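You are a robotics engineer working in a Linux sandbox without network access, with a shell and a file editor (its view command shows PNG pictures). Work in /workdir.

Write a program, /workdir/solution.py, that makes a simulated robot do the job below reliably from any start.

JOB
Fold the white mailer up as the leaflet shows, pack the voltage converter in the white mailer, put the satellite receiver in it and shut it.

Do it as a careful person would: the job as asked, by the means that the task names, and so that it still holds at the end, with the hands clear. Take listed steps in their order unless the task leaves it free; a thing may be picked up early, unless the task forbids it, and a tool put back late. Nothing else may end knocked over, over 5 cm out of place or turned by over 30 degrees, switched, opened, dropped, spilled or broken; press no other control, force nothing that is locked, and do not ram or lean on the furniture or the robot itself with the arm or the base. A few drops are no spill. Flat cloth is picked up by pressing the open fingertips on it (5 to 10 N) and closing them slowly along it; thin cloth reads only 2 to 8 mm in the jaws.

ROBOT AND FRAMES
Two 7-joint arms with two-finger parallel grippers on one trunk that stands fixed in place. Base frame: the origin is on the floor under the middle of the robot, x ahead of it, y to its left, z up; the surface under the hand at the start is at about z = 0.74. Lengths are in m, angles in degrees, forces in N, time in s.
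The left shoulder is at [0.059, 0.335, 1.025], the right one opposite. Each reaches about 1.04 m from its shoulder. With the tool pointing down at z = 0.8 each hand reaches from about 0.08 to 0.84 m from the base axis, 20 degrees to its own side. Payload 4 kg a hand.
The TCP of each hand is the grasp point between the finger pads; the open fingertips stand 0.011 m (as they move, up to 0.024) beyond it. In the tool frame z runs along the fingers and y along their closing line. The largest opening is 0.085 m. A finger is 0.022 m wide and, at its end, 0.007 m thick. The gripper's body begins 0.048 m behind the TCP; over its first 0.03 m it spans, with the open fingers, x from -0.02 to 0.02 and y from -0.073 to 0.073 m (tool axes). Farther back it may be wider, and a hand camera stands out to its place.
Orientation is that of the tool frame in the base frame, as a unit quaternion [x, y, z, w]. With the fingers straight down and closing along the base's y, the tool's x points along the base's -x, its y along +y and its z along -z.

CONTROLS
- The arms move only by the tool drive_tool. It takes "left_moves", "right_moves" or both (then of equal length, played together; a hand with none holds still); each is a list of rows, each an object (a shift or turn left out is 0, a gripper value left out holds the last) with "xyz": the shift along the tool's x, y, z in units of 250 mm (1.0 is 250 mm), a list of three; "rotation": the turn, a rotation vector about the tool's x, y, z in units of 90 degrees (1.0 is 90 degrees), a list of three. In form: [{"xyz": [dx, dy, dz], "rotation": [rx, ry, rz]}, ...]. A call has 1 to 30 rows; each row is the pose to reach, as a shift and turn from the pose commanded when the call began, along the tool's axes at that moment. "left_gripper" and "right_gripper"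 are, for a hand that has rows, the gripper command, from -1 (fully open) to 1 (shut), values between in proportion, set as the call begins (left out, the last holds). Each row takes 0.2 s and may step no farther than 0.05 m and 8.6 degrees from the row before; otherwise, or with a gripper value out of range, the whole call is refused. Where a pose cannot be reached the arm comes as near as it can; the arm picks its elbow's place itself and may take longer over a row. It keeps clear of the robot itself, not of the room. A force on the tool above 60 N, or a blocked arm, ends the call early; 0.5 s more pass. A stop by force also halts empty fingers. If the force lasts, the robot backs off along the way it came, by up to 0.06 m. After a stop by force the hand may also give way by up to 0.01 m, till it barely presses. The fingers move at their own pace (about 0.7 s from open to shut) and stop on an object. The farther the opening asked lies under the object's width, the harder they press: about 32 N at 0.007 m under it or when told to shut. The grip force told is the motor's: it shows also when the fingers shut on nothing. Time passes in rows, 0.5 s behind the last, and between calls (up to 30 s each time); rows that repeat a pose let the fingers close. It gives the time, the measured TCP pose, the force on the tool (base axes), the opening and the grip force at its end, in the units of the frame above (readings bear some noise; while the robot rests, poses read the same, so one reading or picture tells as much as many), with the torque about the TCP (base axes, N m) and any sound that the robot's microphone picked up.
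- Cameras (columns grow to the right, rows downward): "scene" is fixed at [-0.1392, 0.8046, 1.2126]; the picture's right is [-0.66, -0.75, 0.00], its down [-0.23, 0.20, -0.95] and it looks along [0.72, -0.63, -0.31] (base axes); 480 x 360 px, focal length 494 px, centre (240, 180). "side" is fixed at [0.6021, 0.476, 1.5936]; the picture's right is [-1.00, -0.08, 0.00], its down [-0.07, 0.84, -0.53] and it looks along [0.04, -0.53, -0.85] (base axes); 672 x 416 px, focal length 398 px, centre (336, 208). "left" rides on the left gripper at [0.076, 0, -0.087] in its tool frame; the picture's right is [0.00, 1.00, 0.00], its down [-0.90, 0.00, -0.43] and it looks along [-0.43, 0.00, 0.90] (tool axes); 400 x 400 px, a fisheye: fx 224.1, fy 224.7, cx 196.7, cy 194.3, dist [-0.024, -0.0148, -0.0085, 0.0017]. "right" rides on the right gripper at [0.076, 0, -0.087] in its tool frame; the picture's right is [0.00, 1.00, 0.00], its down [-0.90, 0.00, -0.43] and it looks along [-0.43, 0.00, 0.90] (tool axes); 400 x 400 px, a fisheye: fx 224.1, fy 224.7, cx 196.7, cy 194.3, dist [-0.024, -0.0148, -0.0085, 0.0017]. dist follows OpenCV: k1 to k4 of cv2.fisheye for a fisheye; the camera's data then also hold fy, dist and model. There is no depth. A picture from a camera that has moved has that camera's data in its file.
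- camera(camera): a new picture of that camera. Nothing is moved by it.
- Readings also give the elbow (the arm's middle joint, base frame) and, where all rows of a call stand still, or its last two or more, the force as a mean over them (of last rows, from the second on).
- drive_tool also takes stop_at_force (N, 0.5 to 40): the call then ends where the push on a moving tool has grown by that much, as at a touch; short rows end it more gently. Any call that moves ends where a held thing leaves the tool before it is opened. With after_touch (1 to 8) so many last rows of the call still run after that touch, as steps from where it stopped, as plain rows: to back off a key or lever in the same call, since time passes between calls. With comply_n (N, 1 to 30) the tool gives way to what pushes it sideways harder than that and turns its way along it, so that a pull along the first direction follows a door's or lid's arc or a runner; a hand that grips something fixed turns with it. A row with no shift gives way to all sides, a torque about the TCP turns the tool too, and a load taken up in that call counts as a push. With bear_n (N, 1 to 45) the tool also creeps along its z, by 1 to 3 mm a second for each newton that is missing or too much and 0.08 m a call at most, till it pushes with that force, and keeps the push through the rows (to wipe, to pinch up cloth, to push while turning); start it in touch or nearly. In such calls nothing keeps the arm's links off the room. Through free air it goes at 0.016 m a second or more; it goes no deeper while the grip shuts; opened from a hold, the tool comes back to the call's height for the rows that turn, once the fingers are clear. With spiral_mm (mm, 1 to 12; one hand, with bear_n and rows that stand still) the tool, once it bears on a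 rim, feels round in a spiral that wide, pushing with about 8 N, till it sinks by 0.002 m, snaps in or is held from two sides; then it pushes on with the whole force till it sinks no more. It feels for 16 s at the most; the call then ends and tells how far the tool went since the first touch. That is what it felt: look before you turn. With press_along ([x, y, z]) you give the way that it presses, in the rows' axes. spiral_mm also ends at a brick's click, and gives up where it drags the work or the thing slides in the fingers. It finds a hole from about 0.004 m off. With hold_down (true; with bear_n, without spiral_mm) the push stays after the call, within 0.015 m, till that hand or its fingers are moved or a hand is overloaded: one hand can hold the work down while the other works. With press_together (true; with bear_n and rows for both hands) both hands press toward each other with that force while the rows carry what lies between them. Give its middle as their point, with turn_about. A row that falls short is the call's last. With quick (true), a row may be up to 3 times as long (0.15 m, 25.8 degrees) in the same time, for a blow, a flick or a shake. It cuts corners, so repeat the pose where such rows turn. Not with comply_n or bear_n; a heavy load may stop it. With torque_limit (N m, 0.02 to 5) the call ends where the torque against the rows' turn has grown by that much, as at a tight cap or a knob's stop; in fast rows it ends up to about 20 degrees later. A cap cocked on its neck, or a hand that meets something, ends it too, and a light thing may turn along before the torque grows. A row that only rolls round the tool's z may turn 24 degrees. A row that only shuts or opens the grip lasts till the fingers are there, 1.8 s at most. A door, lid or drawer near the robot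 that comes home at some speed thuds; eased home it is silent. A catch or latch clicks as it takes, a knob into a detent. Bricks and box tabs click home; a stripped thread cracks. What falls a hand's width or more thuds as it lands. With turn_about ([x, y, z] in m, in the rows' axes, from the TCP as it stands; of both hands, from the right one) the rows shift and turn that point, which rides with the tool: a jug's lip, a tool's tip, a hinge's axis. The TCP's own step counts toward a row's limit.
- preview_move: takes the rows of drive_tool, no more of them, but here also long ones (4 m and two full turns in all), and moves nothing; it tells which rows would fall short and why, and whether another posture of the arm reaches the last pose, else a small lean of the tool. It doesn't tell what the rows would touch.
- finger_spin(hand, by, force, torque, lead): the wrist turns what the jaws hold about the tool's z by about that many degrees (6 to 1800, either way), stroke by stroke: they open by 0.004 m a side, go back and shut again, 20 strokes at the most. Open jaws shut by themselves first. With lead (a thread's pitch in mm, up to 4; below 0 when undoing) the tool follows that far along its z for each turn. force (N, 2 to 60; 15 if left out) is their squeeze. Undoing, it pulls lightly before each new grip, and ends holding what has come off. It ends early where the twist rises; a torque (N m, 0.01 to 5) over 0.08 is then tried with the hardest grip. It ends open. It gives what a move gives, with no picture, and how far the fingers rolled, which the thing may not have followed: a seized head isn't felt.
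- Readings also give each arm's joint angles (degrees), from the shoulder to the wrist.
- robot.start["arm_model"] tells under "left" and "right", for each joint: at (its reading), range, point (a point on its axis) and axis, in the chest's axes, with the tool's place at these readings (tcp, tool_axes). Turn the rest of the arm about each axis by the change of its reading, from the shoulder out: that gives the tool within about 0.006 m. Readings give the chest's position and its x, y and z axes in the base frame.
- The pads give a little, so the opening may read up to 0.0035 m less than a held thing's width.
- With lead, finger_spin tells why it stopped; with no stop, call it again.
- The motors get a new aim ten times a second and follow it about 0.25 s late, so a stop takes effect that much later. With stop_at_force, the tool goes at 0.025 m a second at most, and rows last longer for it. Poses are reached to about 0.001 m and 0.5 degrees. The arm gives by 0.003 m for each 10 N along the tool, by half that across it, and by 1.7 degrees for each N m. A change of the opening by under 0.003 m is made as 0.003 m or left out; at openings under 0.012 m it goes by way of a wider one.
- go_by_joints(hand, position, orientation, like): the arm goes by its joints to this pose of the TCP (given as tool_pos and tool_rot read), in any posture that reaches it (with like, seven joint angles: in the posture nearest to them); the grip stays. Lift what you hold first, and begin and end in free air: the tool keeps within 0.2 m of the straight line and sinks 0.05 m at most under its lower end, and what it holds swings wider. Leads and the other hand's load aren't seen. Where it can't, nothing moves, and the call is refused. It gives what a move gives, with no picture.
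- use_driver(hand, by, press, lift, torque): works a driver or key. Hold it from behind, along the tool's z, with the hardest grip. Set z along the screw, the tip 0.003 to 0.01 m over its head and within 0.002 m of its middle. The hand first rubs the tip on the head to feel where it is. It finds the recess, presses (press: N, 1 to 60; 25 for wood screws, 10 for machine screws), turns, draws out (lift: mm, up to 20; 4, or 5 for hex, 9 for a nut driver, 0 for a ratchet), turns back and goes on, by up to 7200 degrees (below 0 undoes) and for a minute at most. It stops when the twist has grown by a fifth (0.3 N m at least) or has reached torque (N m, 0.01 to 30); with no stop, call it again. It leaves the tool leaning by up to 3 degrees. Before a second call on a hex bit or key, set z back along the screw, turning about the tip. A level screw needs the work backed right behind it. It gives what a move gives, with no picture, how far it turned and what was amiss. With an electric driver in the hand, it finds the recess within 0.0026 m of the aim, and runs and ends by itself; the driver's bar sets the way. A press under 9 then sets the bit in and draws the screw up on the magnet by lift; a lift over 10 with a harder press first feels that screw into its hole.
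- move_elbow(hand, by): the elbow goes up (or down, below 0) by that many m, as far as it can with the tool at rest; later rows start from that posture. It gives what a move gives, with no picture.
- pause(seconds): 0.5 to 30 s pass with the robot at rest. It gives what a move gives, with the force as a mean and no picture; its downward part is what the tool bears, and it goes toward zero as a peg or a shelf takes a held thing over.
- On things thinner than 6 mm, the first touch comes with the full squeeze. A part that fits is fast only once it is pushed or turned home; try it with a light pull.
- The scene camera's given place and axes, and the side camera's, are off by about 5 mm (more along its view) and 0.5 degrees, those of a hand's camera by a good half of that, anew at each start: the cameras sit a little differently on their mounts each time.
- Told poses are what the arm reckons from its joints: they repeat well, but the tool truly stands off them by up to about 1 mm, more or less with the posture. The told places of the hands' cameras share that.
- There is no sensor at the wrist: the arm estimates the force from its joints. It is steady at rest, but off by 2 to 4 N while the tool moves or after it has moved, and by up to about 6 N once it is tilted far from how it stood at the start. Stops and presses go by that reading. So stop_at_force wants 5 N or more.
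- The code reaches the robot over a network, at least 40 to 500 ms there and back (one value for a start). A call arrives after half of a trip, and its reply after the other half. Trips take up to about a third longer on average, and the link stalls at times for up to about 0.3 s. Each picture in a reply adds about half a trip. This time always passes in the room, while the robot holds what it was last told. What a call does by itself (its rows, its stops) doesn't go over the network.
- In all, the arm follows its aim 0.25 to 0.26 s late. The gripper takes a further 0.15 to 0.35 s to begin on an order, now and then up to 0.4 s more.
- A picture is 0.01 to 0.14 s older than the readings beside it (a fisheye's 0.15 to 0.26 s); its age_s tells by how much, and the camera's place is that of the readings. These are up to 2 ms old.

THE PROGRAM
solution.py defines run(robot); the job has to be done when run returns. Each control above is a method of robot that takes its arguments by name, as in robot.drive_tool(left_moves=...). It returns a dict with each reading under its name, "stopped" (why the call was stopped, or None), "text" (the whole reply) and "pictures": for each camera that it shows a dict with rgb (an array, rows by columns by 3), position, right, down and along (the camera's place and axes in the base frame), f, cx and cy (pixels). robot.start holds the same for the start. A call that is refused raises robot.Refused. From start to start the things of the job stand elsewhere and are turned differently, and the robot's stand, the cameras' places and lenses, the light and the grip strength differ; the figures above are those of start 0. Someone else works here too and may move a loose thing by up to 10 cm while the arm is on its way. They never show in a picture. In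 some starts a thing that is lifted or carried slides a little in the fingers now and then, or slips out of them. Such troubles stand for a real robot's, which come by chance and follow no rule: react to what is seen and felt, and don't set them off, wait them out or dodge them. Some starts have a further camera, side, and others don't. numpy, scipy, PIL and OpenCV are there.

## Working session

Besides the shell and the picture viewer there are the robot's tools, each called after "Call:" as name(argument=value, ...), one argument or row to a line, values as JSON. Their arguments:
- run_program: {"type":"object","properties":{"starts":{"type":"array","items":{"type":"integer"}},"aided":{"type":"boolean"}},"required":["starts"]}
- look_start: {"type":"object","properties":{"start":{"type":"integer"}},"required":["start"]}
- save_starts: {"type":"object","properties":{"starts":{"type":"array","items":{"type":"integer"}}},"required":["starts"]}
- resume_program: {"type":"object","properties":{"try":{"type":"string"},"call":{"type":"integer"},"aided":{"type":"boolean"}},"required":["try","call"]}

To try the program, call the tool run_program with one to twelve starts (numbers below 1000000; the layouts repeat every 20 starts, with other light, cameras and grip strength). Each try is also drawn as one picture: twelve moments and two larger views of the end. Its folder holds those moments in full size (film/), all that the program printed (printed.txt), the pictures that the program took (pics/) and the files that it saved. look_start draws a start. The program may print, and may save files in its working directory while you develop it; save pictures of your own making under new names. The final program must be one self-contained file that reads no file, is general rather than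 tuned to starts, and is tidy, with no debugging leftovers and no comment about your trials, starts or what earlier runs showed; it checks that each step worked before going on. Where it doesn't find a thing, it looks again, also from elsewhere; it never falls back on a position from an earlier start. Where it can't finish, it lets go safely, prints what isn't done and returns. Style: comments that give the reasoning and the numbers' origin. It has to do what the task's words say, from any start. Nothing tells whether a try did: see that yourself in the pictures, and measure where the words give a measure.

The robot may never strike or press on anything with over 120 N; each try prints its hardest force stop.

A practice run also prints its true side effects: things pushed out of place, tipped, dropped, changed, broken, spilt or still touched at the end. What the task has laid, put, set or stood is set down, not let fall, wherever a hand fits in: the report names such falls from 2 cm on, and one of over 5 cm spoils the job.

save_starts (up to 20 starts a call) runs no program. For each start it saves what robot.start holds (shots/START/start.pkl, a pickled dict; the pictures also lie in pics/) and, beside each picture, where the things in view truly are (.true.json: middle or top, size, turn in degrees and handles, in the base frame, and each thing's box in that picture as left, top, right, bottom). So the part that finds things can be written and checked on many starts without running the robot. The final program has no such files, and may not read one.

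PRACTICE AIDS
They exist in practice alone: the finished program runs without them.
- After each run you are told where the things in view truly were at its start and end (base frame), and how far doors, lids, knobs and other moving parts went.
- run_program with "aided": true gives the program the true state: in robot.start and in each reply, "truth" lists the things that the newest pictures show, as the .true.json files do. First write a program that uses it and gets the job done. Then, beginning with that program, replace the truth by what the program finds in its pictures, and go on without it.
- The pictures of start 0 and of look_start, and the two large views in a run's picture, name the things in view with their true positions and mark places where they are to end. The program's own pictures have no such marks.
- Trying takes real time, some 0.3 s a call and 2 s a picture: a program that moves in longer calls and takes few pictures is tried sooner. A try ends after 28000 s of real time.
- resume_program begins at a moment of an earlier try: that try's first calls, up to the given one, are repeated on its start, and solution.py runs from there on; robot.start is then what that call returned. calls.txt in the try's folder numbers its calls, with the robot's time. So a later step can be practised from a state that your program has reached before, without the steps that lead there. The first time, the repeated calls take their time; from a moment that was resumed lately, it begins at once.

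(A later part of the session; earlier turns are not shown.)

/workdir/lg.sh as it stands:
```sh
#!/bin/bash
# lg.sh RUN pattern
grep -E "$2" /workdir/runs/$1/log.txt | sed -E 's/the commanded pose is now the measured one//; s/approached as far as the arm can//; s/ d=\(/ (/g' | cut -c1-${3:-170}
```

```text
truly, parts that move: white mailer back wall turns from 90 (shut) to 0 (open) degrees: -0 at the start, -0 to 94.5 on the way, 91.2 at the end; white mailer lid turns from 90 (shut) to 0 (open) degrees: -0 at the start, -6.4 to 91.4 on the way, 91.3 at the end; white mailer left back ear turns from 90 (shut) to 0 (open) degrees: 0 at the start, -2 to 167.9 on the way, 89.5 at the end; white mailer right back ear turns from 90 (shut) to 0 (open) degrees: 0 at the start, -1.2 to 167.9 on the way, 89.5 at the end; white mailer left lid wing turns from 90 (shut) to 0 (open) degrees: 0 at the start, 0 to 172 on the way, 93.8 at the end; white mailer right lid wing turns from 90 (shut) to 0 (open) degrees: 0 at the start, 0 to 172 on the way, 92 at the end; white mailer left outer wall turns from 90 (shut) to 0 (open) degrees: -0 at the start, -0 to 90.4 on the way, 89.6 at the end; white mailer right outer wall turns from 90 (shut) to 0 (open) degrees: -0 at the start, -0 to 101.5 on the way, 89.6 at the end

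start 49: the program ran to its end; ended at 729 s after 379 calls; force stops 0; side effects: none; picture: runs/071_start49/film.png
truly, at the start (base frame, m): white mailer middle [0.614, 0.058, 0.741], turned -94.0 degrees; voltage converter middle [0.677, -0.231, 0.761], turned -120.0 degrees; white mailer inside top [0.618, 0.057, 0.743], turned -94.0 degrees; satellite receiver middle [0.758, -0.278, 0.761], turned -120.0 degrees; white mailer left front ear middle [0.539, 0.177, 0.741], turned to -0.0 degrees (shut 90.0, open 0.0); white mailer left outer wall middle [0.623, 0.181, 0.741], turned to -0.0 degrees (shut 90.0, open 0.0); white mailer front wall middle [0.53, 0.063, 0.741], turned to 0.0 degrees (shut 90.0, open 0.0); white mailer left wall top middle [0.625, 0.215, 0.741], turned to 0.0 degrees (shut 90.0, open 0.0); white mailer left inner wall middle [0.627, 0.248, 0.741], turned to 0.0 degrees (shut 90.0, open 0.0); white mailer left back ear middle [0.705, 0.165, 0.741], turned to 0.0 degrees (shut 90.0, open 0.0); white mailer back wall middle [0.698, 0.052, 0.741], turned to -0.0 degrees (shut 90.0, open 0.0); white mailer right front ear middle [0.523, -0.05, 0.741], turned to -0.0 degrees (shut 90.0, open 0.0); white mailer right outer wall middle [0.605, -0.066, 0.741], turned to -0.0 degrees (shut 90.0, open 0.0); white mailer right inner wall middle [0.601, -0.133, 0.741], turned to 0.0 degrees (shut 90.0, open 0.0); white mailer right wall top middle [0.603, -0.1, 0.741], turned to 0.0 degrees (shut 90.0, open 0.0); white mailer left lid wing middle [0.789, 0.15, 0.741], turned to 0.0 degrees (shut 90.0, open 0.0)
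truly, at the end (base frame, m): white mailer middle [0.509, 0.02, 0.741], turned -89.0 degrees; voltage converter middle [0.514, 0.065, 0.752], turned 1.0 degrees; white mailer inside top [0.513, 0.02, 0.743], turned -89.0 degrees; white mailer right wall top middle [0.511, -0.07, 0.803], turned to 79.1 degrees (shut 90.0, open 0.0); white mailer left wall top middle [0.507, 0.11, 0.803], turned to 84.7 degrees (shut 90.0, open 0.0); white mailer lid middle [0.509, 0.02, 0.8], turned to 91.5 degrees (shut 90.0, open 0.0); white mailer right lid wing middle [0.512, -0.061, 0.778], turned to 92.5 degrees (shut 90.0, open 0.0); white mailer left lid wing middle [0.508, 0.101, 0.778], turned to 92.2 degrees (shut 90.0, open 0.0); white mailer right back ear middle [0.54, -0.069, 0.77], turned to 89.5 degrees (shut 90.0, open 0.0); white mailer left back ear middle [0.536, 0.111, 0.77], turned to 89.5 degrees (shut 90.0, open 0.0); white mailer right inner wall middle [0.511, -0.066, 0.774], turned to 100.2 degrees (shut 90.0, open 0.0); white mailer right outer wall middle [0.511, -0.074, 0.772], turned to 89.6 degrees (shut 90.0, open 0.0); white mailer left inner wall middle [0.507, 0.106, 0.773], turned to 94.6 degrees (shut 90.0, open 0.0); white mailer left outer wall middle [0.507, 0.113, 0.772], turned to 89.6 degrees (shut 90.0, open 0.0); white mailer right front ear middle [0.48, -0.071, 0.771], turned to 89.5 degrees (shut 90.0, open 0.0); white mailer left front ear middle [0.476, 0.109, 0.771], turned to 89.5 degrees (shut 90.0, open 0.0)
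truly, parts that move: white mailer left front ear turns from 90 (shut) to 0 (open) degrees: -0 at the start, -0 to 170.9 on the way, 89.5 at the end; white mailer left outer wall turns from 90 (shut) to 0 (open) degrees: -0 at the start, -0 to 90.4 on the way, 89.6 at the end; white mailer front wall turns from 90 (shut) to 0 (open) degrees: 0 at the start, 0 to 134 on the way, 89.4 at the end; white mailer left wall top turns from 90 (shut) to 0 (open) degrees: 0 at the start, -0.4 to 99.2 on the way, 84.7 at the end; white mailer left inner wall turns from 90 (shut) to 0 (open) degrees: 0 at the start, 0 to 110 on the way, 94.6 at the end; white mailer left back ear turns from 90 (shut) to 0 (open) degrees: 0 at the start, -1.2 to 167.5 on the way, 89.5 at the end; white mailer back wall turns from 90 (shut) to 0 (open) degrees: -0 at the start, -0 to 91.3 on the way, 91 at the end; white mailer right front ear turns from 90 (shut) to 0 (open) degrees: -0 at the start, -0 to 170.5 on the way, 89.5 at the end

start 56: the program ran to its end; ended at 648 s after 319 calls; force stops 0; side effects: none; picture: runs/071_start56/film.png
truly, at the start (base frame, m): white mailer middle [0.529, 0.061, 0.741], turned -129.0 degrees; voltage converter middle [0.687, -0.228, 0.761], turned -106.0 degrees; white mailer inside top [0.532, 0.059, 0.743], turned -129.0 degrees; satellite receiver middle [0.777, -0.254, 0.761], turned -106.0 degrees; white mailer front wall middle [0.464, 0.114, 0.741], turned to 0.0 degrees (shut 90.0, open 0.0); white mailer right front ear middle [0.393, 0.024, 0.741], turned to -0.0 degrees (shut 90.0, open 0.0); white mailer right outer wall middle [0.452, -0.036, 0.741], turned to -0.0 degrees (shut 90.0, open 0.0); white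 mailer left front ear middle [0.536, 0.202, 0.741], turned to -0.0 degrees (shut 90.0, open 0.0); white mailer right lid wing middle [0.595, -0.125, 0.741], turned to 0.0 degrees (shut 90.0, open 0.0); white mailer right wall top middle [0.431, -0.062, 0.741], turned to 0.0 degrees (shut 90.0, open 0.0); white mailer right back ear middle [0.523, -0.08, 0.741], turned to 0.0 degrees (shut 90.0, open 0.0); white mailer right inner wall middle [0.41, -0.088, 0.741], turned to 0.0 degrees (shut 90.0, open 0.0); white mailer back wall middle [0.595, 0.008, 0.741], turned to -0.0 degrees (shut 90.0, open 0.0); white mailer left outer wall middle [0.607, 0.158, 0.741], turned to -0.0 degrees (shut 90.0, open 0.0); white mailer left wall top middle [0.628, 0.184, 0.741], turned to 0.0 degrees (shut 90.0, open 0.0); white mailer left back ear middle [0.665, 0.098, 0.741], turned to 0.0 degrees (shut 90.0, open 0.0)
truly, at the end (base frame, m): white mailer middle [0.5, 0.021, 0.741], turned -90.0 degrees; voltage converter middle [0.503, 0.064, 0.752], turned -1.0 degrees; white mailer inside top [0.504, 0.021, 0.743], turned -90.0 degrees; satellite receiver middle [0.497, 0.0, 0.752], turned -1.0 degrees; white mailer left wall top middle [0.5, 0.111, 0.803], turned to 81.6 degrees (shut 90.0, open 0.0); white mailer right wall top middle [0.5, -0.069, 0.803], turned to 82.3 degrees (shut 90.0, open 0.0); white mailer lid middle [0.5, 0.021, 0.8], turned to 91.3 degrees (shut 90.0, open 0.0); white mailer left lid wing middle [0.501, 0.102, 0.778], turned to 91.8 degrees (shut 90.0, open 0.0); white mailer right lid wing middle [0.501, -0.061, 0.778], turned to 91.5 degrees (shut 90.0, open 0.0); white mailer left back ear middle [0.529, 0.111, 0.77], turned to 89.5 degrees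 (shut 90.0, open 0.0); white mailer right back ear middle [0.529, -0.069, 0.77], turned to 89.5 degrees (shut 90.0, open 0.0); white mailer left inner wall middle [0.5, 0.107, 0.774], turned to 97.7 degrees (shut 90.0, open 0.0); white mailer left outer wall middle [0.5, 0.114, 0.772], turned to 89.6 degrees (shut 90.0, open 0.0); white mailer right inner wall middle [0.5, -0.066, 0.773], turned to 97.0 degrees (shut 90.0, open 0.0); white mailer right outer wall middle [0.5, -0.073, 0.772], turned to 89.6 degrees (shut 90.0, open 0.0); white mailer left front ear middle [0.469, 0.111, 0.771], turned to 89.5 degrees (shut 90.0, open 0.0)
truly, parts that move: white mailer front wall turns from 90 (shut) to 0 (open) degrees: 0 at the start, 0 to 132.3 on the way, 89.2 at the end; white mailer right front ear turns from 90 (shut) to 0 (open) degrees: -0 at the start, -0 to 169.7 on the way, 89.5 at the end; white mailer right outer wall turns from 90 (shut) to 0 (open) degrees: -0 at the start, -0 to 101.4 on the way, 89.6 at the end; white mailer left front ear turns from 90 (shut) to 0 (open) degrees: -0 at the start, -0 to 171.3 on the way, 89.5 at the end; white mailer right lid wing turns from 90 (shut) to 0 (open) degrees: 0 at the start, 0 to 171.3 on the way, 91.5 at the end; white mailer right wall top turns from 90 (shut) to 0 (open) degrees: 0 at the start, 0 to 98.1 on the way, 82.3 at the end; white mailer right back ear turns from 90 (shut) to 0 (open) degrees: 0 at the start, -1.1 to 166.4 on the way, 89.5 at the end; white mailer right inner wall turns from 90 (shut) to 0 (open) degrees: 0 at the start, 0 to 110.9 on the way, 97 at the end

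start 44: the program ran to its end; ended at 561 s after 295 calls; force stops 0; side effects: none; picture: runs/071_start44/film.png
truly, at the start (base frame, m): white mailer middle [0.368, 0.089, 0.741], turned -97.0 degrees; voltage converter middle [0.596, -0.268, 0.761], turned 117.0 degrees; white mailer inside top [0.372, 0.088, 0.743], turned -97.0 degrees; satellite receiver middle [0.512, -0.31, 0.761], turned 117.0 degrees; small work board middle [0.554, -0.289, 0.746], turned 117.0 degrees; white mailer left lid wing middle [0.547, 0.172, 0.741], turned to 0.0 degrees (shut 90.0, open 0.0); white mailer left back ear middle [0.464, 0.192, 0.741], turned to 0.0 degrees (shut 90.0, open 0.0); white mailer lid middle [0.534, 0.069, 0.741], turned to -0.0 degrees (shut 90.0, open 0.0); white mailer back wall middle [0.452, 0.079, 0.741], turned to -0.0 degrees (shut 90.0, open 0.0); white mailer left outer wall middle [0.383, 0.212, 0.741], turned to -0.0 degrees (shut 90.0, open 0.0); white mailer left wall top middle [0.387, 0.246, 0.741], turned to 0.0 degrees (shut 90.0, open 0.0); white mailer left inner wall middle [0.391, 0.279, 0.741], turned to 0.0 degrees (shut 90.0, open 0.0); white mailer tuck flap middle [0.613, 0.059, 0.741], turned to -0.0 degrees (shut 90.0, open 0.0); white mailer right inner wall middle [0.345, -0.101, 0.741], turned to 0.0 degrees (shut 90.0, open 0.0); white mailer right lid wing middle [0.522, -0.035, 0.741], turned to 0.0 degrees (shut 90.0, open 0.0); white mailer right back ear middle [0.437, -0.034, 0.741], turned to 0.0 degrees (shut 90.0, open 0.0)
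truly, at the end (base frame, m): white mailer middle [0.456, 0.021, 0.741], turned -90.0 degrees; voltage converter middle [0.46, 0.062, 0.752], turned -179.0 degrees; white mailer inside top [0.46, 0.021, 0.743], turned -90.0 degrees; satellite receiver middle [0.459, -0.004, 0.752], turned 179.0 degrees; white mailer left wall top middle [0.456, 0.111, 0.803], turned to 87.5 degrees (shut 90.0, open 0.0); white mailer right wall top middle [0.457, -0.069, 0.803], turned to 85.2 degrees (shut 90.0, open 0.0); white mailer lid middle [0.457, 0.021, 0.8], turned to 91.3 degrees (shut 90.0, open 0.0); white mailer left lid wing middle [0.457, 0.103, 0.778], turned to 91.7 degrees (shut 90.0, open 0.0); white mailer right lid wing middle [0.458, -0.06, 0.778], turned to 92.0 degrees (shut 90.0, open 0.0); white mailer left back ear middle [0.485, 0.111, 0.77], turned to 89.5 degrees (shut 90.0, open 0.0); white mailer right back ear middle [0.486, -0.069, 0.77], turned to 89.5 degrees (shut 90.0, open 0.0); white mailer left inner wall middle [0.456, 0.108, 0.773], turned to 91.8 degrees (shut 90.0, open 0.0); white mailer right inner wall middle [0.457, -0.065, 0.773], turned to 94.1 degrees (shut 90.0, open 0.0); white mailer left outer wall middle [0.456, 0.115, 0.772], turned to 89.6 degrees (shut 90.0, open 0.0); white mailer right outer wall middle [0.457, -0.072, 0.772], turned to 89.6 degrees (shut 90.0, open 0.0); white mailer left front ear middle [0.425, 0.111, 0.771], turned to 89.5 degrees (shut 90.0, open 0.0)
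truly, parts that move: white mailer left lid wing turns from 90 (shut) to 0 (open) degrees: 0 at the start, -0.1 to 172 on the way, 91.7 at the end; white mailer left back ear turns from 90 (shut) to 0 (open) degrees: 0 at the start, -2 to 167.6 on the way, 89.5 at the end; white mailer lid turns from 90 (shut) to 0 (open) degrees: -0 at the start, -5.6 to 91.4 on the way, 91.3 at the end; white mailer back wall turns from 90 (shut) to 0 (open) degrees: -0 at the start, -0 to 95.3 on the way, 91.2 at the end; white mailer left outer wall turns from 90 (shut) to 0 (open) degrees: -0 at the start, -0.1 to 90.4 on the way, 89.6 at the end; white mailer left wall top turns from 90 (shut) to 0 (open) degrees: 0 at the start, -0.5 to 99.2 on the way, 87.5 at the end; white mailer left inner wall turns from 90 (shut) to 0 (open) degrees: 0 at the start, 0 to 109.3 on the way, 91.8 at the end; white mailer tuck flap turns from 90 (shut) to 0 (open) degrees: -0 at the start, -0 to 118 on the way, 88.2 at the end

start 46: the program ran to its end; ended at 510 s after 240 calls; force stops 0; side effects: none; picture: runs/071_start46/film.png
truly, at the start (base frame, m): white mailer middle [0.382, 0.066, 0.741], turned -80.0 degrees; voltage converter middle [0.53, -0.38, 0.761], turned -14.0 degrees; white mailer inside top [0.386, 0.067, 0.743], turned -80.0 degrees; satellite receiver middle [0.554, -0.289, 0.761], turned -14.0 degrees; small work board middle [0.542, -0.335, 0.746], turned -14.0 degrees; white mailer back wall middle [0.465, 0.081, 0.741], turned to -0.0 degrees (shut 90.0, open 0.0); white mailer lid middle [0.547, 0.095, 0.741], turned to -0.0 degrees (shut 90.0, open 0.0); white mailer left back ear middle [0.444, 0.193, 0.741], turned to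 0.0 degrees (shut 90.0, open 0.0); white mailer right back ear middle [0.483, -0.031, 0.741], turned to 0.0 degrees (shut 90.0, open 0.0); white mailer left lid wing middle [0.529, 0.198, 0.741], turned to 0.0 degrees (shut 90.0, open 0.0); white mailer left outer wall middle [0.36, 0.188, 0.741], turned to -0.0 degrees (shut 90.0, open 0.0); white mailer right lid wing middle [0.565, -0.008, 0.741], turned to 0.0 degrees (shut 90.0, open 0.0); white mailer right outer wall middle [0.403, -0.056, 0.741], turned to -0.0 degrees (shut 90.0, open 0.0); white mailer front wall middle [0.299, 0.052, 0.741], turned to 0.0 degrees (shut 90.0, open 0.0); white mailer left wall top middle [0.354, 0.222, 0.741], turned to 0.0 degrees (shut 90.0, open 0.0); white mailer tuck flap middle [0.625, 0.109, 0.741], turned to -0.0 degrees (shut 90.0, open 0.0)
truly, at the end (base frame, m): white mailer middle [0.457, 0.029, 0.741], turned -90.0 degrees; voltage converter middle [0.537, -0.351, 0.761], turned -12.0 degrees; white mailer inside top [0.461, 0.029, 0.743], turned -90.0 degrees; satellite receiver middle [0.554, -0.29, 0.761], turned -14.0 degrees; white mailer tuck flap middle [0.513, 0.03, 0.934], turned to -0.0 degrees (shut 90.0, open 0.0); white mailer right lid wing middle [0.512, -0.075, 0.855], turned to 1.3 degrees (shut 90.0, open 0.0); white mailer left lid wing middle [0.511, 0.134, 0.855], turned to 0.1 degrees (shut 90.0, open 0.0); white mailer lid middle [0.512, 0.03, 0.855], turned to 0.0 degrees (shut 90.0, open 0.0); white mailer right wall top middle [0.457, -0.061, 0.803], turned to 88.6 degrees (shut 90.0, open 0.0); white mailer left wall top middle [0.456, 0.119, 0.802], turned to 91.7 degrees (shut 90.0, open 0.0); white mailer right back ear middle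 [0.488, -0.061, 0.771], turned to 89.5 degrees (shut 90.0, open 0.0); white mailer left back ear middle [0.487, 0.12, 0.771], turned to 89.5 degrees (shut 90.0, open 0.0); white mailer right inner wall middle [0.457, -0.057, 0.773], turned to 90.7 degrees (shut 90.0, open 0.0); white mailer right outer wall middle [0.457, -0.064, 0.772], turned to 89.5 degrees (shut 90.0, open 0.0); white mailer left outer wall middle [0.456, 0.123, 0.772], turned to 89.5 degrees (shut 90.0, open 0.0); white mailer left inner wall middle [0.456, 0.116, 0.772], turned to 87.7 degrees (shut 90.0, open 0.0)
truly, parts that move: white mailer back wall turns from 90 (shut) to 0 (open) degrees: -0 at the start, -0 to 94.5 on the way, 89.5 at the end; white mailer lid turns from 90 (shut) to 0 (open) degrees: -0 at the start, -0 to 14.7 on the way, 0 at the end; white mailer left back ear turns from 90 (shut) to 0 (open) degrees: 0 at the start, -1.9 to 166.8 on the way, 89.5 at the end; white mailer right back ear turns from 90 (shut) to 0 (open) degrees: 0 at the start, -1.1 to 167.8 on the way, 89.5 at the end; white mailer left lid wing turns from 90 (shut) to 0 (open) degrees: 0 at the start, 0 to 0.1 on the way, 0.1 at the end; white mailer left outer wall turns from 90 (shut) to 0 (open) degrees: -0 at the start, -0 to 90.4 on the way, 89.5 at the end; white mailer right lid wing turns from 90 (shut) to 0 (open) degrees: 0 at the start, 0 to 9.3 on the way, 1.3 at the end; white mailer right outer wall turns from 90 (shut) to 0 (open) degrees: -0 at the start, -0 to 100.1 on the way, 89.5 at the end

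start 47: the program ran to its end; ended at 600 s after 304 calls; force stops 0; side effects: none; picture: runs/071_start47/film.png
truly, at the start (base frame, m): white mailer middle [0.466, 0.104, 0.741], turned -74.0 degrees; voltage converter middle [0.559, -0.351, 0.761], turned -30.0 degrees; white mailer inside top [0.469, 0.105, 0.743], turned -74.0 degrees; satellite receiver middle [0.605, -0.269, 0.761], turned -30.0 degrees; small work board middle [0.582, -0.31, 0.746], turned -30.0 degrees; white mailer right inner wall middle [0.52, -0.079, 0.741], turned to 0.0 degrees (shut 90.0, open 0.0); white mailer right wall top middle [0.51, -0.047, 0.741], turned to 0.0 degrees (shut 90.0, open 0.0); white mailer right outer wall middle [0.501, -0.015, 0.741], turned to -0.0 degrees (shut 90.0, open 0.0); white mailer right front ear middle [0.418, -0.029, 0.741], turned to -0.0 degrees (shut 90.0, open 0.0); white mailer front wall middle [0.385, 0.08, 0.741], turned to 0.0 degrees (shut 90.0, open 0.0); white mailer left outer wall middle [0.43, 0.223, 0.741], turned to -0.0 degrees (shut 90.0, open 0.0); white mailer back wall middle [0.547, 0.128, 0.741], turned to -0.0 degrees (shut 90.0, open 0.0); white mailer left front ear middle [0.354, 0.189, 0.741], turned to -0.0 degrees (shut 90.0, open 0.0); white mailer left wall top middle [0.421, 0.255, 0.741], turned to 0.0 degrees (shut 90.0, open 0.0); white mailer left back ear middle [0.513, 0.237, 0.741], turned to 0.0 degrees (shut 90.0, open 0.0); white mailer right back ear middle [0.578, 0.019, 0.741], turned to 0.0 degrees (shut 90.0, open 0.0)
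truly, at the end (base frame, m): white mailer middle [0.457, 0.021, 0.741], turned -90.0 degrees; voltage converter middle [0.461, 0.061, 0.752], turned 0.0 degrees; white mailer inside top [0.461, 0.021, 0.743], turned -90.0 degrees; satellite receiver middle [0.459, -0.001, 0.752], turned -1.0 degrees; white mailer left wall top middle [0.457, 0.111, 0.803], turned to 82.6 degrees (shut 90.0, open 0.0); white mailer right wall top middle [0.458, -0.069, 0.803], turned to 83.0 degrees (shut 90.0, open 0.0); white mailer lid middle [0.457, 0.021, 0.8], turned to 91.3 degrees (shut 90.0, open 0.0); white mailer left lid wing middle [0.458, 0.102, 0.778], turned to 92.2 degrees (shut 90.0, open 0.0); white mailer right lid wing middle [0.459, -0.06, 0.778], turned to 92.0 degrees (shut 90.0, open 0.0); white mailer left back ear middle [0.486, 0.112, 0.77], turned to 89.5 degrees (shut 90.0, open 0.0); white mailer right back ear middle [0.487, -0.069, 0.77], turned to 89.5 degrees (shut 90.0, open 0.0); white mailer left inner wall middle [0.457, 0.108, 0.773], turned to 96.6 degrees (shut 90.0, open 0.0); white mailer right inner wall middle [0.458, -0.065, 0.773], turned to 96.3 degrees (shut 90.0, open 0.0); white mailer left outer wall middle [0.457, 0.115, 0.772], turned to 89.6 degrees (shut 90.0, open 0.0); white mailer right outer wall middle [0.458, -0.072, 0.772], turned to 89.6 degrees (shut 90.0, open 0.0); white mailer left front ear middle [0.426, 0.111, 0.771], turned to 89.5 degrees (shut 90.0, open 0.0)
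truly, parts that move: white mailer right inner wall turns from 90 (shut) to 0 (open) degrees: 0 at the start, 0 to 110.2 on the way, 96.3 at the end; white mailer right wall top turns from 90 (shut) to 0 (open) degrees: 0 at the start, 0 to 99.4 on the way, 83 at the end; white mailer right outer wall turns from 90 (shut) to 0 (open) degrees: -0 at the start, -0 to 101.7 on the way, 89.6 at the end; white mailer right front ear turns from 90 (shut) to 0 (open) degrees: -0 at the start, -0 to 170 on the way, 89.5 at the end; white mailer front wall turns from 90 (shut) to 0 (open) degrees: 0 at the start, 0 to 133.8 on the way, 89.2 at the end; white mailer left outer wall turns from 90 (shut) to 0 (open) degrees: -0 at the start, -0 to 90.4 on the way, 89.6 at the end; white mailer back wall turns from 90 (shut) to 0 (open) degrees: -0 at the start, -0 to 94.5 on the way, 91.2 at the end; white mailer left front ear turns from 90 (shut) to 0 (open) degrees: -0 at the start, -0 to 170.8 on the way, 89.5 at the end

start 48: the program ran to its end; ended at 385 s after 219 calls; force stops 0; side effects: none; picture: runs/071_start48/film.png
truly, at the start (base frame, m): white mailer middle [0.499, 0.051, 0.741], turned -114.0 degrees; voltage converter middle [0.661, -0.251, 0.761], turned 74.0 degrees; white mailer inside top [0.503, 0.05, 0.743], turned -114.0 degrees; satellite receiver middle [0.57, -0.225, 0.761], turned 74.0 degrees; white mailer left outer wall middle [0.549, 0.165, 0.741], turned to -0.0 degrees (shut 90.0, open 0.0); white mailer left wall top middle [0.563, 0.196, 0.741], turned to 0.0 degrees (shut 90.0, open 0.0); white mailer left front ear middle [0.469, 0.189, 0.741], turned to -0.0 degrees (shut 90.0, open 0.0); white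 mailer left back ear middle [0.621, 0.122, 0.741], turned to 0.0 degrees (shut 90.0, open 0.0); white mailer left inner wall middle [0.576, 0.226, 0.741], turned to 0.0 degrees (shut 90.0, open 0.0); white mailer front wall middle [0.422, 0.085, 0.741], turned to 0.0 degrees (shut 90.0, open 0.0); white mailer back wall middle [0.577, 0.017, 0.741], turned to -0.0 degrees (shut 90.0, open 0.0); small work board middle [0.615, -0.238, 0.746], turned 74.0 degrees; white mailer right inner wall middle [0.422, -0.124, 0.741], turned to 0.0 degrees (shut 90.0, open 0.0); white mailer right wall top middle [0.436, -0.093, 0.741], turned to 0.0 degrees (shut 90.0, open 0.0); white mailer left lid wing middle [0.695, 0.079, 0.741], turned to 0.0 degrees (shut 90.0, open 0.0); white mailer right back ear middle [0.53, -0.086, 0.741], turned to 0.0 degrees (shut 90.0, open 0.0)
truly, at the end (base frame, m): white mailer middle [0.485, 0.166, 0.741], turned -89.0 degrees; voltage converter middle [0.661, -0.251, 0.761], turned 74.0 degrees; white mailer inside top [0.489, 0.166, 0.743], turned -89.0 degrees; satellite receiver middle [0.57, -0.225, 0.761], turned 74.0 degrees; white mailer tuck flap middle [0.631, 0.168, 0.911], turned to -0.0 degrees (shut 90.0, open 0.0); white mailer right lid wing middle [0.594, 0.063, 0.842], turned to 1.3 degrees (shut 90.0, open 0.0); white mailer lid middle [0.593, 0.167, 0.841], turned to -0.8 degrees (shut 90.0, open 0.0); white mailer left lid wing middle [0.592, 0.272, 0.841], turned to -0.3 degrees (shut 90.0, open 0.0); white mailer right inner wall middle [0.487, 0.016, 0.791], turned to 46.8 degrees (shut 90.0, open 0.0); white mailer left back ear middle [0.53, 0.258, 0.778], turned to 85.0 degrees (shut 90.0, open 0.0); white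 mailer right back ear middle [0.533, 0.074, 0.778], turned to 84.6 degrees (shut 90.0, open 0.0); white mailer back wall middle [0.553, 0.167, 0.769], turned to 61.8 degrees (shut 90.0, open 0.0); white mailer left front ear middle [0.44, 0.256, 0.778], turned to 86.6 degrees (shut 90.0, open 0.0); white mailer right wall top middle [0.487, 0.011, 0.759], turned to 43.1 degrees (shut 90.0, open 0.0); white mailer right front ear middle [0.443, 0.069, 0.777], turned to 76.1 degrees (shut 90.0, open 0.0); white mailer right outer wall middle [0.487, 0.043, 0.749], turned to 13.5 degrees (shut 90.0, open 0.0)
truly, parts that move: white mailer left outer wall turns from 90 (shut) to 0 (open) degrees: -0 at the start, -0.1 to 0.5 on the way, 0.1 at the end; white mailer left wall top turns from 90 (shut) to 0 (open) degrees: 0 at the start, -0.5 to 0.2 on the way, -0.5 at the end; white mailer left front ear turns from 90 (shut) to 0 (open) degrees: -0 at the start, -0 to 170.5 on the way, 86.6 at the end; white mailer left back ear turns from 90 (shut) to 0 (open) degrees: 0 at the start, -2.1 to 167.8 on the way, 85 at the end; white mailer left inner wall turns from 90 (shut) to 0 (open) degrees: 0 at the start, 0 to 0.6 on the way, 0.4 at the end; white mailer front wall turns from 90 (shut) to 0 (open) degrees: 0 at the start, 0 to 133.5 on the way, 67.4 at the end; white mailer back wall turns from 90 (shut) to 0 (open) degrees: -0 at the start, -0 to 95.5 on the way, 61.8 at the end; white mailer right inner wall turns from 90 (shut) to 0 (open) degrees: 0 at the start, 0 to 103.1 on the way, 46.8 at the end

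start 50: the program ran to its end; ended at 560 s after 296 calls; force stops 0; side effects: none; picture: runs/071_start50/film.png
truly, at the start (base frame, m): white mailer middle [0.423, 0.143, 0.741], turned -97.0 degrees; voltage converter middle [0.467, -0.343, 0.761], turned 28.0 degrees; white mailer inside top [0.427, 0.143, 0.743], turned -97.0 degrees; satellite receiver middle [0.423, -0.26, 0.761], turned 28.0 degrees; white mailer back wall middle [0.507, 0.133, 0.741], turned to -0.0 degrees (shut 90.0, open 0.0); white mailer lid middle [0.589, 0.123, 0.741], turned to -0.0 degrees (shut 90.0, open 0.0); small work board middle [0.445, -0.301, 0.746], turned 28.0 degrees; white mailer left back ear middle [0.519, 0.246, 0.741], turned to 0.0 degrees (shut 90.0, open 0.0); white mailer left lid wing middle [0.602, 0.227, 0.741], turned to 0.0 degrees (shut 90.0, open 0.0); white mailer right back ear middle [0.492, 0.02, 0.741], turned to 0.0 degrees (shut 90.0, open 0.0); white mailer right lid wing middle [0.577, 0.019, 0.741], turned to 0.0 degrees (shut 90.0, open 0.0); white mailer left outer wall middle [0.438, 0.266, 0.741], turned to -0.0 degrees (shut 90.0, open 0.0); white mailer tuck flap middle [0.668, 0.114, 0.741], turned to -0.0 degrees (shut 90.0, open 0.0); white mailer right outer wall middle [0.408, 0.02, 0.741], turned to -0.0 degrees (shut 90.0, open 0.0); white mailer left wall top middle [0.442, 0.3, 0.741], turned to 0.0 degrees (shut 90.0, open 0.0); white mailer front wall middle [0.339, 0.153, 0.741], turned to 0.0 degrees (shut 90.0, open 0.0)
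truly, at the end (base frame, m): white mailer middle [0.46, 0.02, 0.741], turned -90.0 degrees; voltage converter middle [0.461, 0.059, 0.752], turned 180.0 degrees; white mailer inside top [0.464, 0.02, 0.743], turned -90.0 degrees; satellite receiver middle [0.46, -0.012, 0.752], turned 179.0 degrees; white mailer right wall top middle [0.46, -0.07, 0.803], turned to 81.2 degrees (shut 90.0, open 0.0); white mailer left wall top middle [0.46, 0.11, 0.803], turned to 83.7 degrees (shut 90.0, open 0.0); white mailer lid middle [0.461, 0.02, 0.8], turned to 91.4 degrees (shut 90.0, open 0.0); white mailer right lid wing middle [0.461, -0.061, 0.778], turned to 91.6 degrees (shut 90.0, open 0.0); white mailer left lid wing middle [0.461, 0.101, 0.778], turned to 91.6 degrees (shut 90.0, open 0.0); white mailer right back ear middle [0.49, -0.07, 0.77], turned to 89.5 degrees (shut 90.0, open 0.0); white mailer left back ear middle [0.49, 0.11, 0.77], turned to 89.5 degrees (shut 90.0, open 0.0); white mailer right inner wall middle [0.46, -0.066, 0.774], turned to 98.1 degrees (shut 90.0, open 0.0); white mailer left inner wall middle [0.46, 0.106, 0.773], turned to 95.6 degrees (shut 90.0, open 0.0); white mailer right outer wall middle [0.46, -0.074, 0.772], turned to 89.6 degrees (shut 90.0, open 0.0); white mailer left outer wall middle [0.46, 0.113, 0.772], turned to 89.6 degrees (shut 90.0, open 0.0); white mailer right front ear middle [0.43, -0.07, 0.771], turned to 89.5 degrees (shut 90.0, open 0.0)
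truly, parts that move: white mailer back wall turns from 90 (shut) to 0 (open) degrees: -0 at the start, -0 to 94.1 on the way, 91.2 at the end; white mailer lid turns from 90 (shut) to 0 (open) degrees: -0 at the start, -4 to 91.4 on the way, 91.4 at the end; white mailer left back ear turns from 90 (shut) to 0 (open) degrees: 0 at the start, -1.9 to 167.9 on the way, 89.5 at the end; white mailer left lid wing turns from 90 (shut) to 0 (open) degrees: 0 at the start, 0 to 172 on the way, 91.6 at the end; white mailer right back ear turns from 90 (shut) to 0 (open) degrees: 0 at the start, -1.2 to 168.6 on the way, 89.5 at the end; white mailer right lid wing turns from 90 (shut) to 0 (open) degrees: 0 at the start, 0 to 172 on the way, 91.6 at the end; white mailer left outer wall turns from 90 (shut) to 0 (open) degrees: -0 at the start, -0 to 90.4 on the way, 89.6 at the end; white mailer tuck flap turns from 90 (shut) to 0 (open) degrees: -0 at the start, -0 to 117.9 on the way, 88.2 at the end
```

```bash
cd /workdir; echo "--- 40"; ./lg.sh 071_start40 "." 150 | awk '/== lock the right/{p=1} p' | head -14;  echo "--- 46"; ./lg.sh 071_start46 "." 170 | awk '/== pack the volt/{p=1} p' | head -30; echo "--- 48"; ./lg.sh 071_start48 "." 150 | awk '/== lock the right/{p=1} p' | head -22
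```

```text
--- 40
[121/32] 226s == lock the right side wall (-1.6,0.6,-0.0) 
[126/33] 231s glance 64 (-1.1,1.2,-0.3) before (-1.3,0.7,-0.0) 
[129/33] 238s hook lag=5.4 aimed=-7.1 R(217.3,0.6,-0.9) F(10,0,1) w61.6 o44 (-1.2,0.7,-0.1) 
[130/33] 244s hooktop lag=1.0 R(198.2,0.3,47.5) F(3,0,3) w61.2 o44 (-1.2,0.7,-0.1) RWT=29 RIW=16
[132/33] 249s hook lag=5.2 aimed=-7.9 R(214.6,0.3,-0.4) F(9,-1,3) w62.0 o44 (-1.2,0.8,-0.2) RWT=11 RIW=3
[133/33] 255s hooktop lag=-0.2 R(194.3,0.2,43.8) F(3,-1,1) w60.8 o44 (-1.3,0.8,-0.2) ROW=9 RWT=28 RIW=14
[134/33] 259s hook lag=5.0 aimed=-5.5 R(214.0,0.3,-0.2) F(8,-1,2) w62.0 o44 (-1.2,0.9,-0.1) ROW=-0 RWT=12 RIW=4
[135/33] 264s hooktop lag=-0.0 R(194.0,0.5,43.5) F(1,-2,0) w60.8 o44 (-1.3,0.8,-0.2) ROW=10 RWT=27 RIW=14
[135/33] 264s UPSET the edge slips off the pad (-1.3,0.8,-0.2) 
[140/35] 271s look 145 (-0.8,0.7,-0.0) before (-1.2,1.0,-0.2) ROW=0 RIW=1
[141/35] 274s judge {'right outer': 0, 'right top': 0, 'right inner': 0} 1830 (-0.6,0.8,0.0) RWT=9
[141/35] 274s RETRY (-0.6,0.8,0.0) 
[146/36] 279s glance 76 (-4.4,1.0,-0.5) before (-0.6,0.7,-0.1) 
[149/36] 286s hook lag=5.3 aimed=-7.8 R(216.5,0.6,-0.6) F(7,-1,1) w61.6 o42 (-0.6,1.3,0.0) 
--- 46
[189/36] 429s == pack the voltage converter (-1.1,-1.5,-0.0) 
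[189/36] 429s contrast [0.006 0.005] (-1.1,-1.5,-0.0) 
[189/36] 429s contrast [0.006 0.005] (-1.1,-1.5,-0.0) 
[194/38] 436s device e=(1,-1,21,1) (-1.2,-1.2,0.2) 
  MOVED [195] voltage converter [ 0.53  -0.38   0.761] -> [0.537, -0.351, 0.761] -12.0 hands [0.5125, 0.1292, 1.0091] [0.5276, -0.3783, 0.796]
  STOP [196] stopped in row 5 (right hand): the force on the tool changed by as much as was asked; the commanded pose now lies on the row's line, as far along as the tool
[196/38] 440s felt 28.1 R(406.9,70.6,30.5) F(0,2,2) w75.2 o1 (-1.2,-1.2,0.2) 
[196/38] 440s UPSET a finger came down on the voltage converter (-1.2,-1.2,0.2) 
  OFF [198] right 4.6 mm 1.1 deg
[201/40] 446s look 395 (-0.6,-1.8,0.2) before (-1.1,-1.5,-0.0) 
[202/40] 449s contrast [0.006 0.005] (-0.6,-1.8,0.2) 
[202/40] 449s RETRY (-0.6,-1.8,0.2) 
[207/42] 456s device e=(1,-1,21,1) (-0.6,-1.4,0.4) 
  STOP [209] stopped in row 5 (right hand): the force on the tool changed by as much as was asked; the commanded pose now lies on the row's line, as far along as the tool
[209/42] 460s felt 28.5 R(378.6,78.4,30.7) F(0,1,3) w75.2 o-0 (-0.6,-1.4,0.4) 
[209/42] 460s UPSET a finger came down on the voltage converter (-0.6,-1.4,0.4) 
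  OFF [211] right 2.3 mm 0.3 deg
[214/44] 467s look 383 (-0.9,-2.0,0.2) before (-0.6,-1.8,0.2) 
[215/44] 469s contrast [0.006 0.004] (-0.9,-2.0,0.2) 
[215/44] 469s RETRY (-0.9,-2.0,0.2) 
[220/46] 476s device e=(1,-1,21,1) (-1.0,-1.7,0.4) 
  STOP [222] stopped in row 5 (right hand): the force on the tool changed by as much as was asked; the commanded pose now lies on the row's line, as far along as the tool
[222/46] 480s felt 28.9 R(378.2,78.1,30.9) F(-0,1,3) w75.2 o-0 (-1.0,-1.7,0.4) 
[222/46] 480s UPSET a finger came down on the voltage converter (-1.0,-1.7,0.4) 
[226/48] 486s look 383 (-1.0,-1.9,0.2) before (-0.9,-2.0,0.2) 
[227/48] 489s contrast [0.006 0.005] (-1.0,-1.9,0.2) 
[227/48] 489s RETRY (-1.0,-1.9,0.2) 
[232/50] 496s device e=(1,-1,21,1) (-1.0,-1.6,0.4) 
  STOP [234] stopped in row 5 (right hand): the force on the tool changed by as much as was asked; the commanded pose now lies on the row's line, as far along as the tool
[234/50] 500s felt 28.4 R(378.4,78.7,30.7) F(-0,2,4) w74.8 o1 (-1.0,-1.6,0.4) 
--- 48
[116/30] 221s == lock the right side wall (0.1,0.3,0.5) 
[121/31] 226s glance 60 (-0.5,0.2,0.2) before (-0.0,0.4,0.5) 
[123/31] 232s hook lag=5.1 aimed=-5.5 R(218.6,0.3,-0.8) F(8,1,2) w61.5 o43 (-0.0,0.3,0.5) 
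[124/31] 238s hooktop lag=1.6 R(200.0,0.0,46.9) F(5,2,2) w60.9 o43 (-0.0,0.5,0.5) RIW=16 RWT=28
[126/31] 247s side over R(53.0,0.3,85.4) F(-0,1,3) w60.1 o43 (0.1,0.6,0.4) RWT=44 RBE=99 ROW=94 RFE=99
[130/33] 254s look 141 (0.1,1.8,1.1) before (0.2,0.4,0.6) RIW=4 RWT=20 RBE=85 ROW=46 RFE=87
[133/33] 259s ears touch L(90.4,3.7,61.8) F(2,-2,8) w87.1 o1 (-0.2,1.7,1.0) FW=61 BW=56
[134/33] 260s ears L(90.1,1.1,59.3) F(-0,-0,4) w61.1 o1 (-0.2,1.7,1.0) FW=71 BW=69
[135/33] 261s ears L(90.2,0.9,57.0) F(1,-1,4) w39.7 o1 (-0.2,1.7,1.0) FW=78 BW=76
[136/33] 262s ears L(88.4,6.6,48.1) F(2,-3,9) w19.1 o1 (-0.2,1.9,0.9) LFE=90 FW=92 BW=86
[139/33] 273s rolled R(47.1,0.6,35.8) F(1,1,2) w50.0 o9 (0.0,1.9,1.0) LBE=88 RIW=27 RWT=98 RBE=89 ROW=89
[144/33] 280s squeeze R(96.0,0.4,23.0) F(-4,2,0) w20.8 o10 (0.9,1.8,0.8) RIW=77 RWT=88
[146/33] 282s squeeze R(95.9,0.2,22.1) F(2,1,1) w19.5 o9 (0.9,1.8,0.8) RIW=82 RWT=84
[148/33] 285s squeeze R(96.1,0.2,22.7) F(-1,1,1) w18.5 o9 (0.9,2.1,0.9) RIW=87 RWT=81
[150/33] 288s squeeze R(95.6,0.1,21.9) F(-0,2,1) w16.4 o9 (0.9,2.1,0.9) RIW=94 RWT=76
[152/33] 291s squeeze R(95.7,0.4,22.1) F(-1,0,1) w14.5 o9 (0.6,2.0,0.9) RIW=100 RWT=73
[152/33] 291s UPSET the inner wall does not come up to the outer one (0.6,2.0,0.9) 
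[158/35] 300s look 156 (0.7,0.3,0.7) before (0.7,1.9,1.0) LFE=87 LBE=85 FW=68 BW=66 RIW=59 RWT=52 RBE=85 ROW=50
[159/35] 302s judge {'right outer': 90, 'right top': 90, 'right inner': 90, 'front': 90, 'back': 90} 1191 (0.7,0.3,0.7) 
[159/35] 302s RETRY (0.7,0.3,0.7) 
[160/36] 302s glance 72 (2.7,-0.2,0.8) before (0.7,0.3,0.7) 
[162/36] 305s ears touch L(90.2,4.1,61.9) F(0,0,7) w86.3 o0 (0.7,0.3,0.4) 
```

```bash
cd /workdir; for s in 41 44 45 47 49 50 56; do echo "--- $s"; ./lg.sh 071_start$s "RETRY|UPSET|MOVED.*(volt|sat)|STOP.*(above|blocked)|ELBOW|out of reach|set e=" 130 | head; done
```

```text
--- 41
  ELBOW [81] [0.3861, -0.3801, 1.286]
  ELBOW [83] [0.3481, -0.388, 1.3259]
[206/39] 455s set e=(-36,4,17,0) R(-37.2,2.0,14.1) F(-2,3,-2) w52.0 o0 (-0.1,0.2,0.8) 
[230/44] 496s set e=(36,2,18,-1) R(36.5,3.9,13.9) F(-2,1,-0) w47.9 o-2 (-0.4,-0.4,0.2) 
--- 44
[193/37] 386s set e=(-36,4,17,-0) R(-36.8,2.1,13.5) F(-0,-1,2) w52.0 o0 (1.1,-0.3,-0.3) 
[215/42] 418s set e=(35,3,17,-0) R(35.6,3.1,13.1) F(-1,1,1) w48.0 o0 (-0.6,-0.9,-0.0) 
--- 45
  ELBOW [104] [0.3881, -0.3778, 1.284]
[223/47] 414s set e=(-36,2,17,0) R(-37.1,2.3,13.9) F(-1,-1,0) w52.2 o0 (1.7,-0.1,0.2) 
[245/52] 445s set e=(35,1,17,1) R(35.7,2.8,13.4) F(-2,0,2) w48.1 o-1 (1.5,-0.5,0.5) 
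--- 47
  ELBOW [86] [0.387, -0.3801, 1.285]
[199/41] 406s set e=(-36,3,17,-0) R(-36.9,3.3,14.1) F(-0,-1,1) w52.0 o1 (-0.3,-0.9,0.0) 
[222/46] 444s set e=(34,1,18,-0) R(34.8,3.0,14.0) F(0,-1,1) w47.9 o-2 (-0.3,-1.0,-0.2) 
--- 49
[69/17] 142s UPSET the edge slips off the pad (0.7,-0.8,-0.4) 
[82/23] 158s RETRY (-0.5,-0.3,-0.3) tilt7
  ELBOW [121] [0.3931, -0.388, 1.2751]
  ELBOW [123] [0.3599, -0.3959, 1.312]
[260/46] 515s set e=(-37,3,17,-1) R(-38.0,2.4,17.2) F(0,-1,5) w52.0 o2 (1.2,-0.5,-0.1) 
[282/51] 555s set e=(35,2,20,1) R(35.3,3.7,16.4) F(0,0,3) w48.8 o1 (-1.7,-0.6,0.4) 
[371/72] 711s RETRY (-1.1,-0.7,-0.4) 
--- 50
  ELBOW [74] [0.34, -0.3731, 1.3361]
[194/35] 384s set e=(-38,2,17,0) R(-38.2,1.8,13.0) F(1,3,2) w52.0 o0 (0.0,0.5,0.4) 
[216/40] 419s set e=(35,2,18,0) R(36.1,2.9,14.1) F(-0,2,3) w47.9 o1 (-0.4,0.4,0.7) 
--- 56
  ELBOW [97] [0.394, -0.3871, 1.275]
[214/45] 448s set e=(-38,5,18,-0) R(-37.8,4.0,13.8) F(0,-0,-2) w51.9 o2 (-0.4,-0.1,0.2) 
[238/51] 491s set e=(35,1,20,1) R(36.5,3.9,15.9) F(1,-1,6) w49.3 o1 (-0.9,-0.2,0.2) 
```

```bash
cd /workdir; for r in runs/070* runs/071*; do echo -n "${r:5:3}${r: -2} "; awk '/== raise the back/{p=1} /== crease/{p=0} p' $r/log.txt | grep hooktop | sed -E 's/.*lag=([-0-9.]+) R\([^,]*,[^,]*,([0-9]+).*d=\([^)]*\)(.*)/\1@\2\3;/; s/ R?LW=[-0-9]+//' | tr '\n' ' '; echo -n " | pumps "; awk '/== lock/{printf "%s ", n; n=0} / squeeze /{n++} END{print n}' $r/log.txt; done; ./lg.sh 071_start49 "." 150 | awk '/== shut/{p=1} p'; ./lg.sh 071_start49 "." 130 | awk '/== raise the back/{p=1} /== crease/{p=0} p' | grep -v -E "goal|hook" | head -12; grep -n "def hand_boxes" -A22 model.py
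```

```text
07040 2.4@57 BW=14 L=12; 1.9@94 BW=22 L=27;  | pumps  1 1
07041 3.0@57 BW=14 L=12; 2.9@94 BW=24 L=24;  | pumps  2 3
07043 2.6@57 L=12 BW=14; 3.0@95 L=22 BW=25;  | pumps  1 3
07045 2.5@58 BW=14 L=12; 4.3@96 BW=30 L=14;  | pumps  8
07049 2.7@57 BW=14 L=13; 3.3@94 BW=25 L=21;  | pumps  1 1
07051 2.9@56 L=12 BW=14; 4.1@96 L=15 BW=29;  | pumps  2 1
07052 3.1@56 L=12 BW=14; 4.5@95 L=15 BW=29;  | pumps  1 1
07054 3.0@56 BW=14 L=12; 4.6@95 BW=29 L=14;  | pumps  1 1
07055 2.7@56 BW=14 L=12; 4.1@95 BW=30 L=15;  | pumps  1 1
07056 2.4@57 BW=14 L=12; 3.8@96 BW=30 L=15;  | pumps  1 1
07140 2.8@57 BW=14 L=12; 3.9@96 BW=30 L=14;  | pumps  0
07141 2.4@57 BW=14 L=12; 3.4@95 BW=26 L=20;  | pumps  3 3
07144 2.7@57 L=12 BW=14; 4.9@95 L=15 BW=29;  | pumps  2 1
07145 3.0@58 BW=15 L=12; 4.9@95 BW=30 L=14;  | pumps  1 1
07146 2.5@57 BW=14 L=12; 4.3@95 BW=30 L=15;  | pumps  2 2
07147 2.7@57 BW=14 L=12; 3.8@96 BW=30 L=14;  | pumps  1 1
07148 2.8@57 BW=15 L=12; 4.0@96 BW=30 L=14;  | pumps  9
07149 2.6@57 BW=14 L=13; -1.8@91 L=5; 0.0@91 BW=27 L=22; -0.6@91 BW=30 L=20; 1.2@54 BW=16 L=13; 1.1@90 BW=29 L=20; 1.2@90 BW=29 L=20;  | pumps  1 1
07150 2.4@57 BW=14 L=12; 4.0@95 BW=29 L=15;  | pumps  1 1
07156 2.1@58 BW=15 L=12; 3.7@96 BW=31 L=14;  | pumps  1 1
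[344/64] 664s == shut the lid (-0.1,-0.5,-0.3) 
[350/64] 674s pinch L(89.8,-11.1,41.6) F(2,-1,1) w9.6 o-0 (0.1,-0.0,0.0) 
[355/66] 679s look 100 (1.5,-1.5,-0.2) before (-0.3,0.0,0.0) 
[358/68] 682s look 377 (1.3,-1.6,-0.6) before (-0.3,0.0,0.0) 
[362/68] 697s tucked R(-2.2,-25.0,87.8) F(1,-9,25) w43.9 o2 (0.8,3.4,0.6) BW=91 L=59 TF=103
[363/68] 700s lid down R(-0.4,-32.3,61.7) F(0,4,11) w56.8 o2 (1.3,0.4,-0.0) L=86 TF=48
[367/70] 705s look 51 (-1.5,-2.6,-0.7) before (1.6,-2.2,-0.3) L=46
[370/72] 708s look 208 (-1.1,-0.7,-0.4) before (1.6,-2.2,-0.3) 
[371/72] 711s judge {'lid': 48, 'flap': 30} 922 (-1.1,-0.7,-0.4) 
[371/72] 711s RETRY (-1.1,-0.7,-0.4) 
[373/72] 720s tucked R(0.1,-24.7,74.1) F(-1,-4,2) w40.8 o1 (-1.2,2.1,0.7) L=75 TF=107
[374/72] 722s lid down R(-0.4,-35.1,58.2) F(0,1,6) w55.6 o3 (-1.1,-1.0,0.3) FW=89 L=92 TF=88
[378/74] 727s look 403 (0.6,-1.3,-0.3) before (-1.1,-1.0,0.5) 
[379/74] 729s judge {'lid': 91, 'flap': 88} 203 (0.6,-1.3,-0.3) 
The mailer is folded, packed and shut.
[379/74] 729s END (0.6,-1.3,-0.3) 
[39/12] 71s == raise the back wall (-0.4,-0.7,-0.2) 
  OFF [40] right 2.1 mm 0.3 deg
[42/12] 75s drag L(132.3,10.8,4.7) F(-1,-1,5) w0.0 o7 (-0.4,-0.6,-0.1) 
[42/12] 75s drag R(132.9,10.9,4.6) F(-0,-3,7) w0.0 o5 (-0.4,-0.6,-0.1) 
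  OFF [44] right 2.8 mm 0.5 deg
[47/14] 82s look 570 (-0.3,-1.1,-0.2) before (0.2,15.3,-0.7) 
[50/16] 84s look 560 (-0.2,-1.3,-0.2) before (-0.3,-1.1,-0.2) 
[56/17] 91s glance 340 (0.6,-0.3,-0.2) before (-0.2,-0.8,-0.2) 
[69/17] 142s UPSET the edge slips off the pad (0.7,-0.8,-0.4) 
[74/19] 149s look 45 (-0.1,-0.0,-0.4) before (0.1,-0.6,-0.7) BW=7 RLW=1 L=5 tilt7
  OFF [75] right 2.1 mm 0.5 deg
[78/21] 153s look 81 (-0.2,0.0,-0.5) before (0.2,-0.6,-0.7) tilt7
19:def hand_boxes(w):
20-    Z=0.1384; a=grip_angle(w); out={}
21-    for s,nm in ((1,'+'),(-1,'-')):
22-        f=lambda p:(s*p[0],p[1]-Z)
23-        p0=np.array([0.0132,0.0609]); p1=p0+r2([0.037,0.044],a)
24-        d0=np.array([0.0306,0.0549]); d1=d0+r2([0.0315,-0.0041],a)
25-        c1=p1+np.array([0.018,-0.0065])
26-        t=tip_z(w)
27-        out['pad'+nm]=box([0,s*(w/2+0.0038),t-0.01875],[0.011,0.0038,0.01875])
28-        out['back'+nm]=link(f(p1+[0.001,0.004]),f(p1+[0.0,0.028]),0.0075,0.0055)
29-        out['fol'+nm]=link(f(p1),f(c1),0.0135,0.006)
30-        out['spring'+nm]=link(f(p0),f(p1),0.0195,0.006)
31-        out['coup'+nm]=link(f(c1),f(d1),0.0115,0.0065)
32-        out['drv'+nm]=link(f(d0),f(d1),0.009,0.006)
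33-    out['base']=box([0,0,-0.085],[0.03,0.042,0.022])
34-    out['base2']=box([0,0,-0.125],[0.0375,0.0375,0.022])
35-    out['wrist']=box([0,0,-0.215],[0.042,0.042,0.07])
36-    out['cam']=box([0.083,0,-0.102],[0.017,0.017,0.018],rotm([0,1,0],-25.5))
37-    out['bracket']=box([0.055,0,-0.122],[0.028,0.01,0.005],rotm([0,1,0],-25.5))
38-    out['mount']=box([-0.047,0,-0.125],[0.012,0.02,0.02])
39-    out['vision']=box([0.055,0,-0.165],[0.022,0.047,0.014])
40-    return out
41-def corners(b):
```

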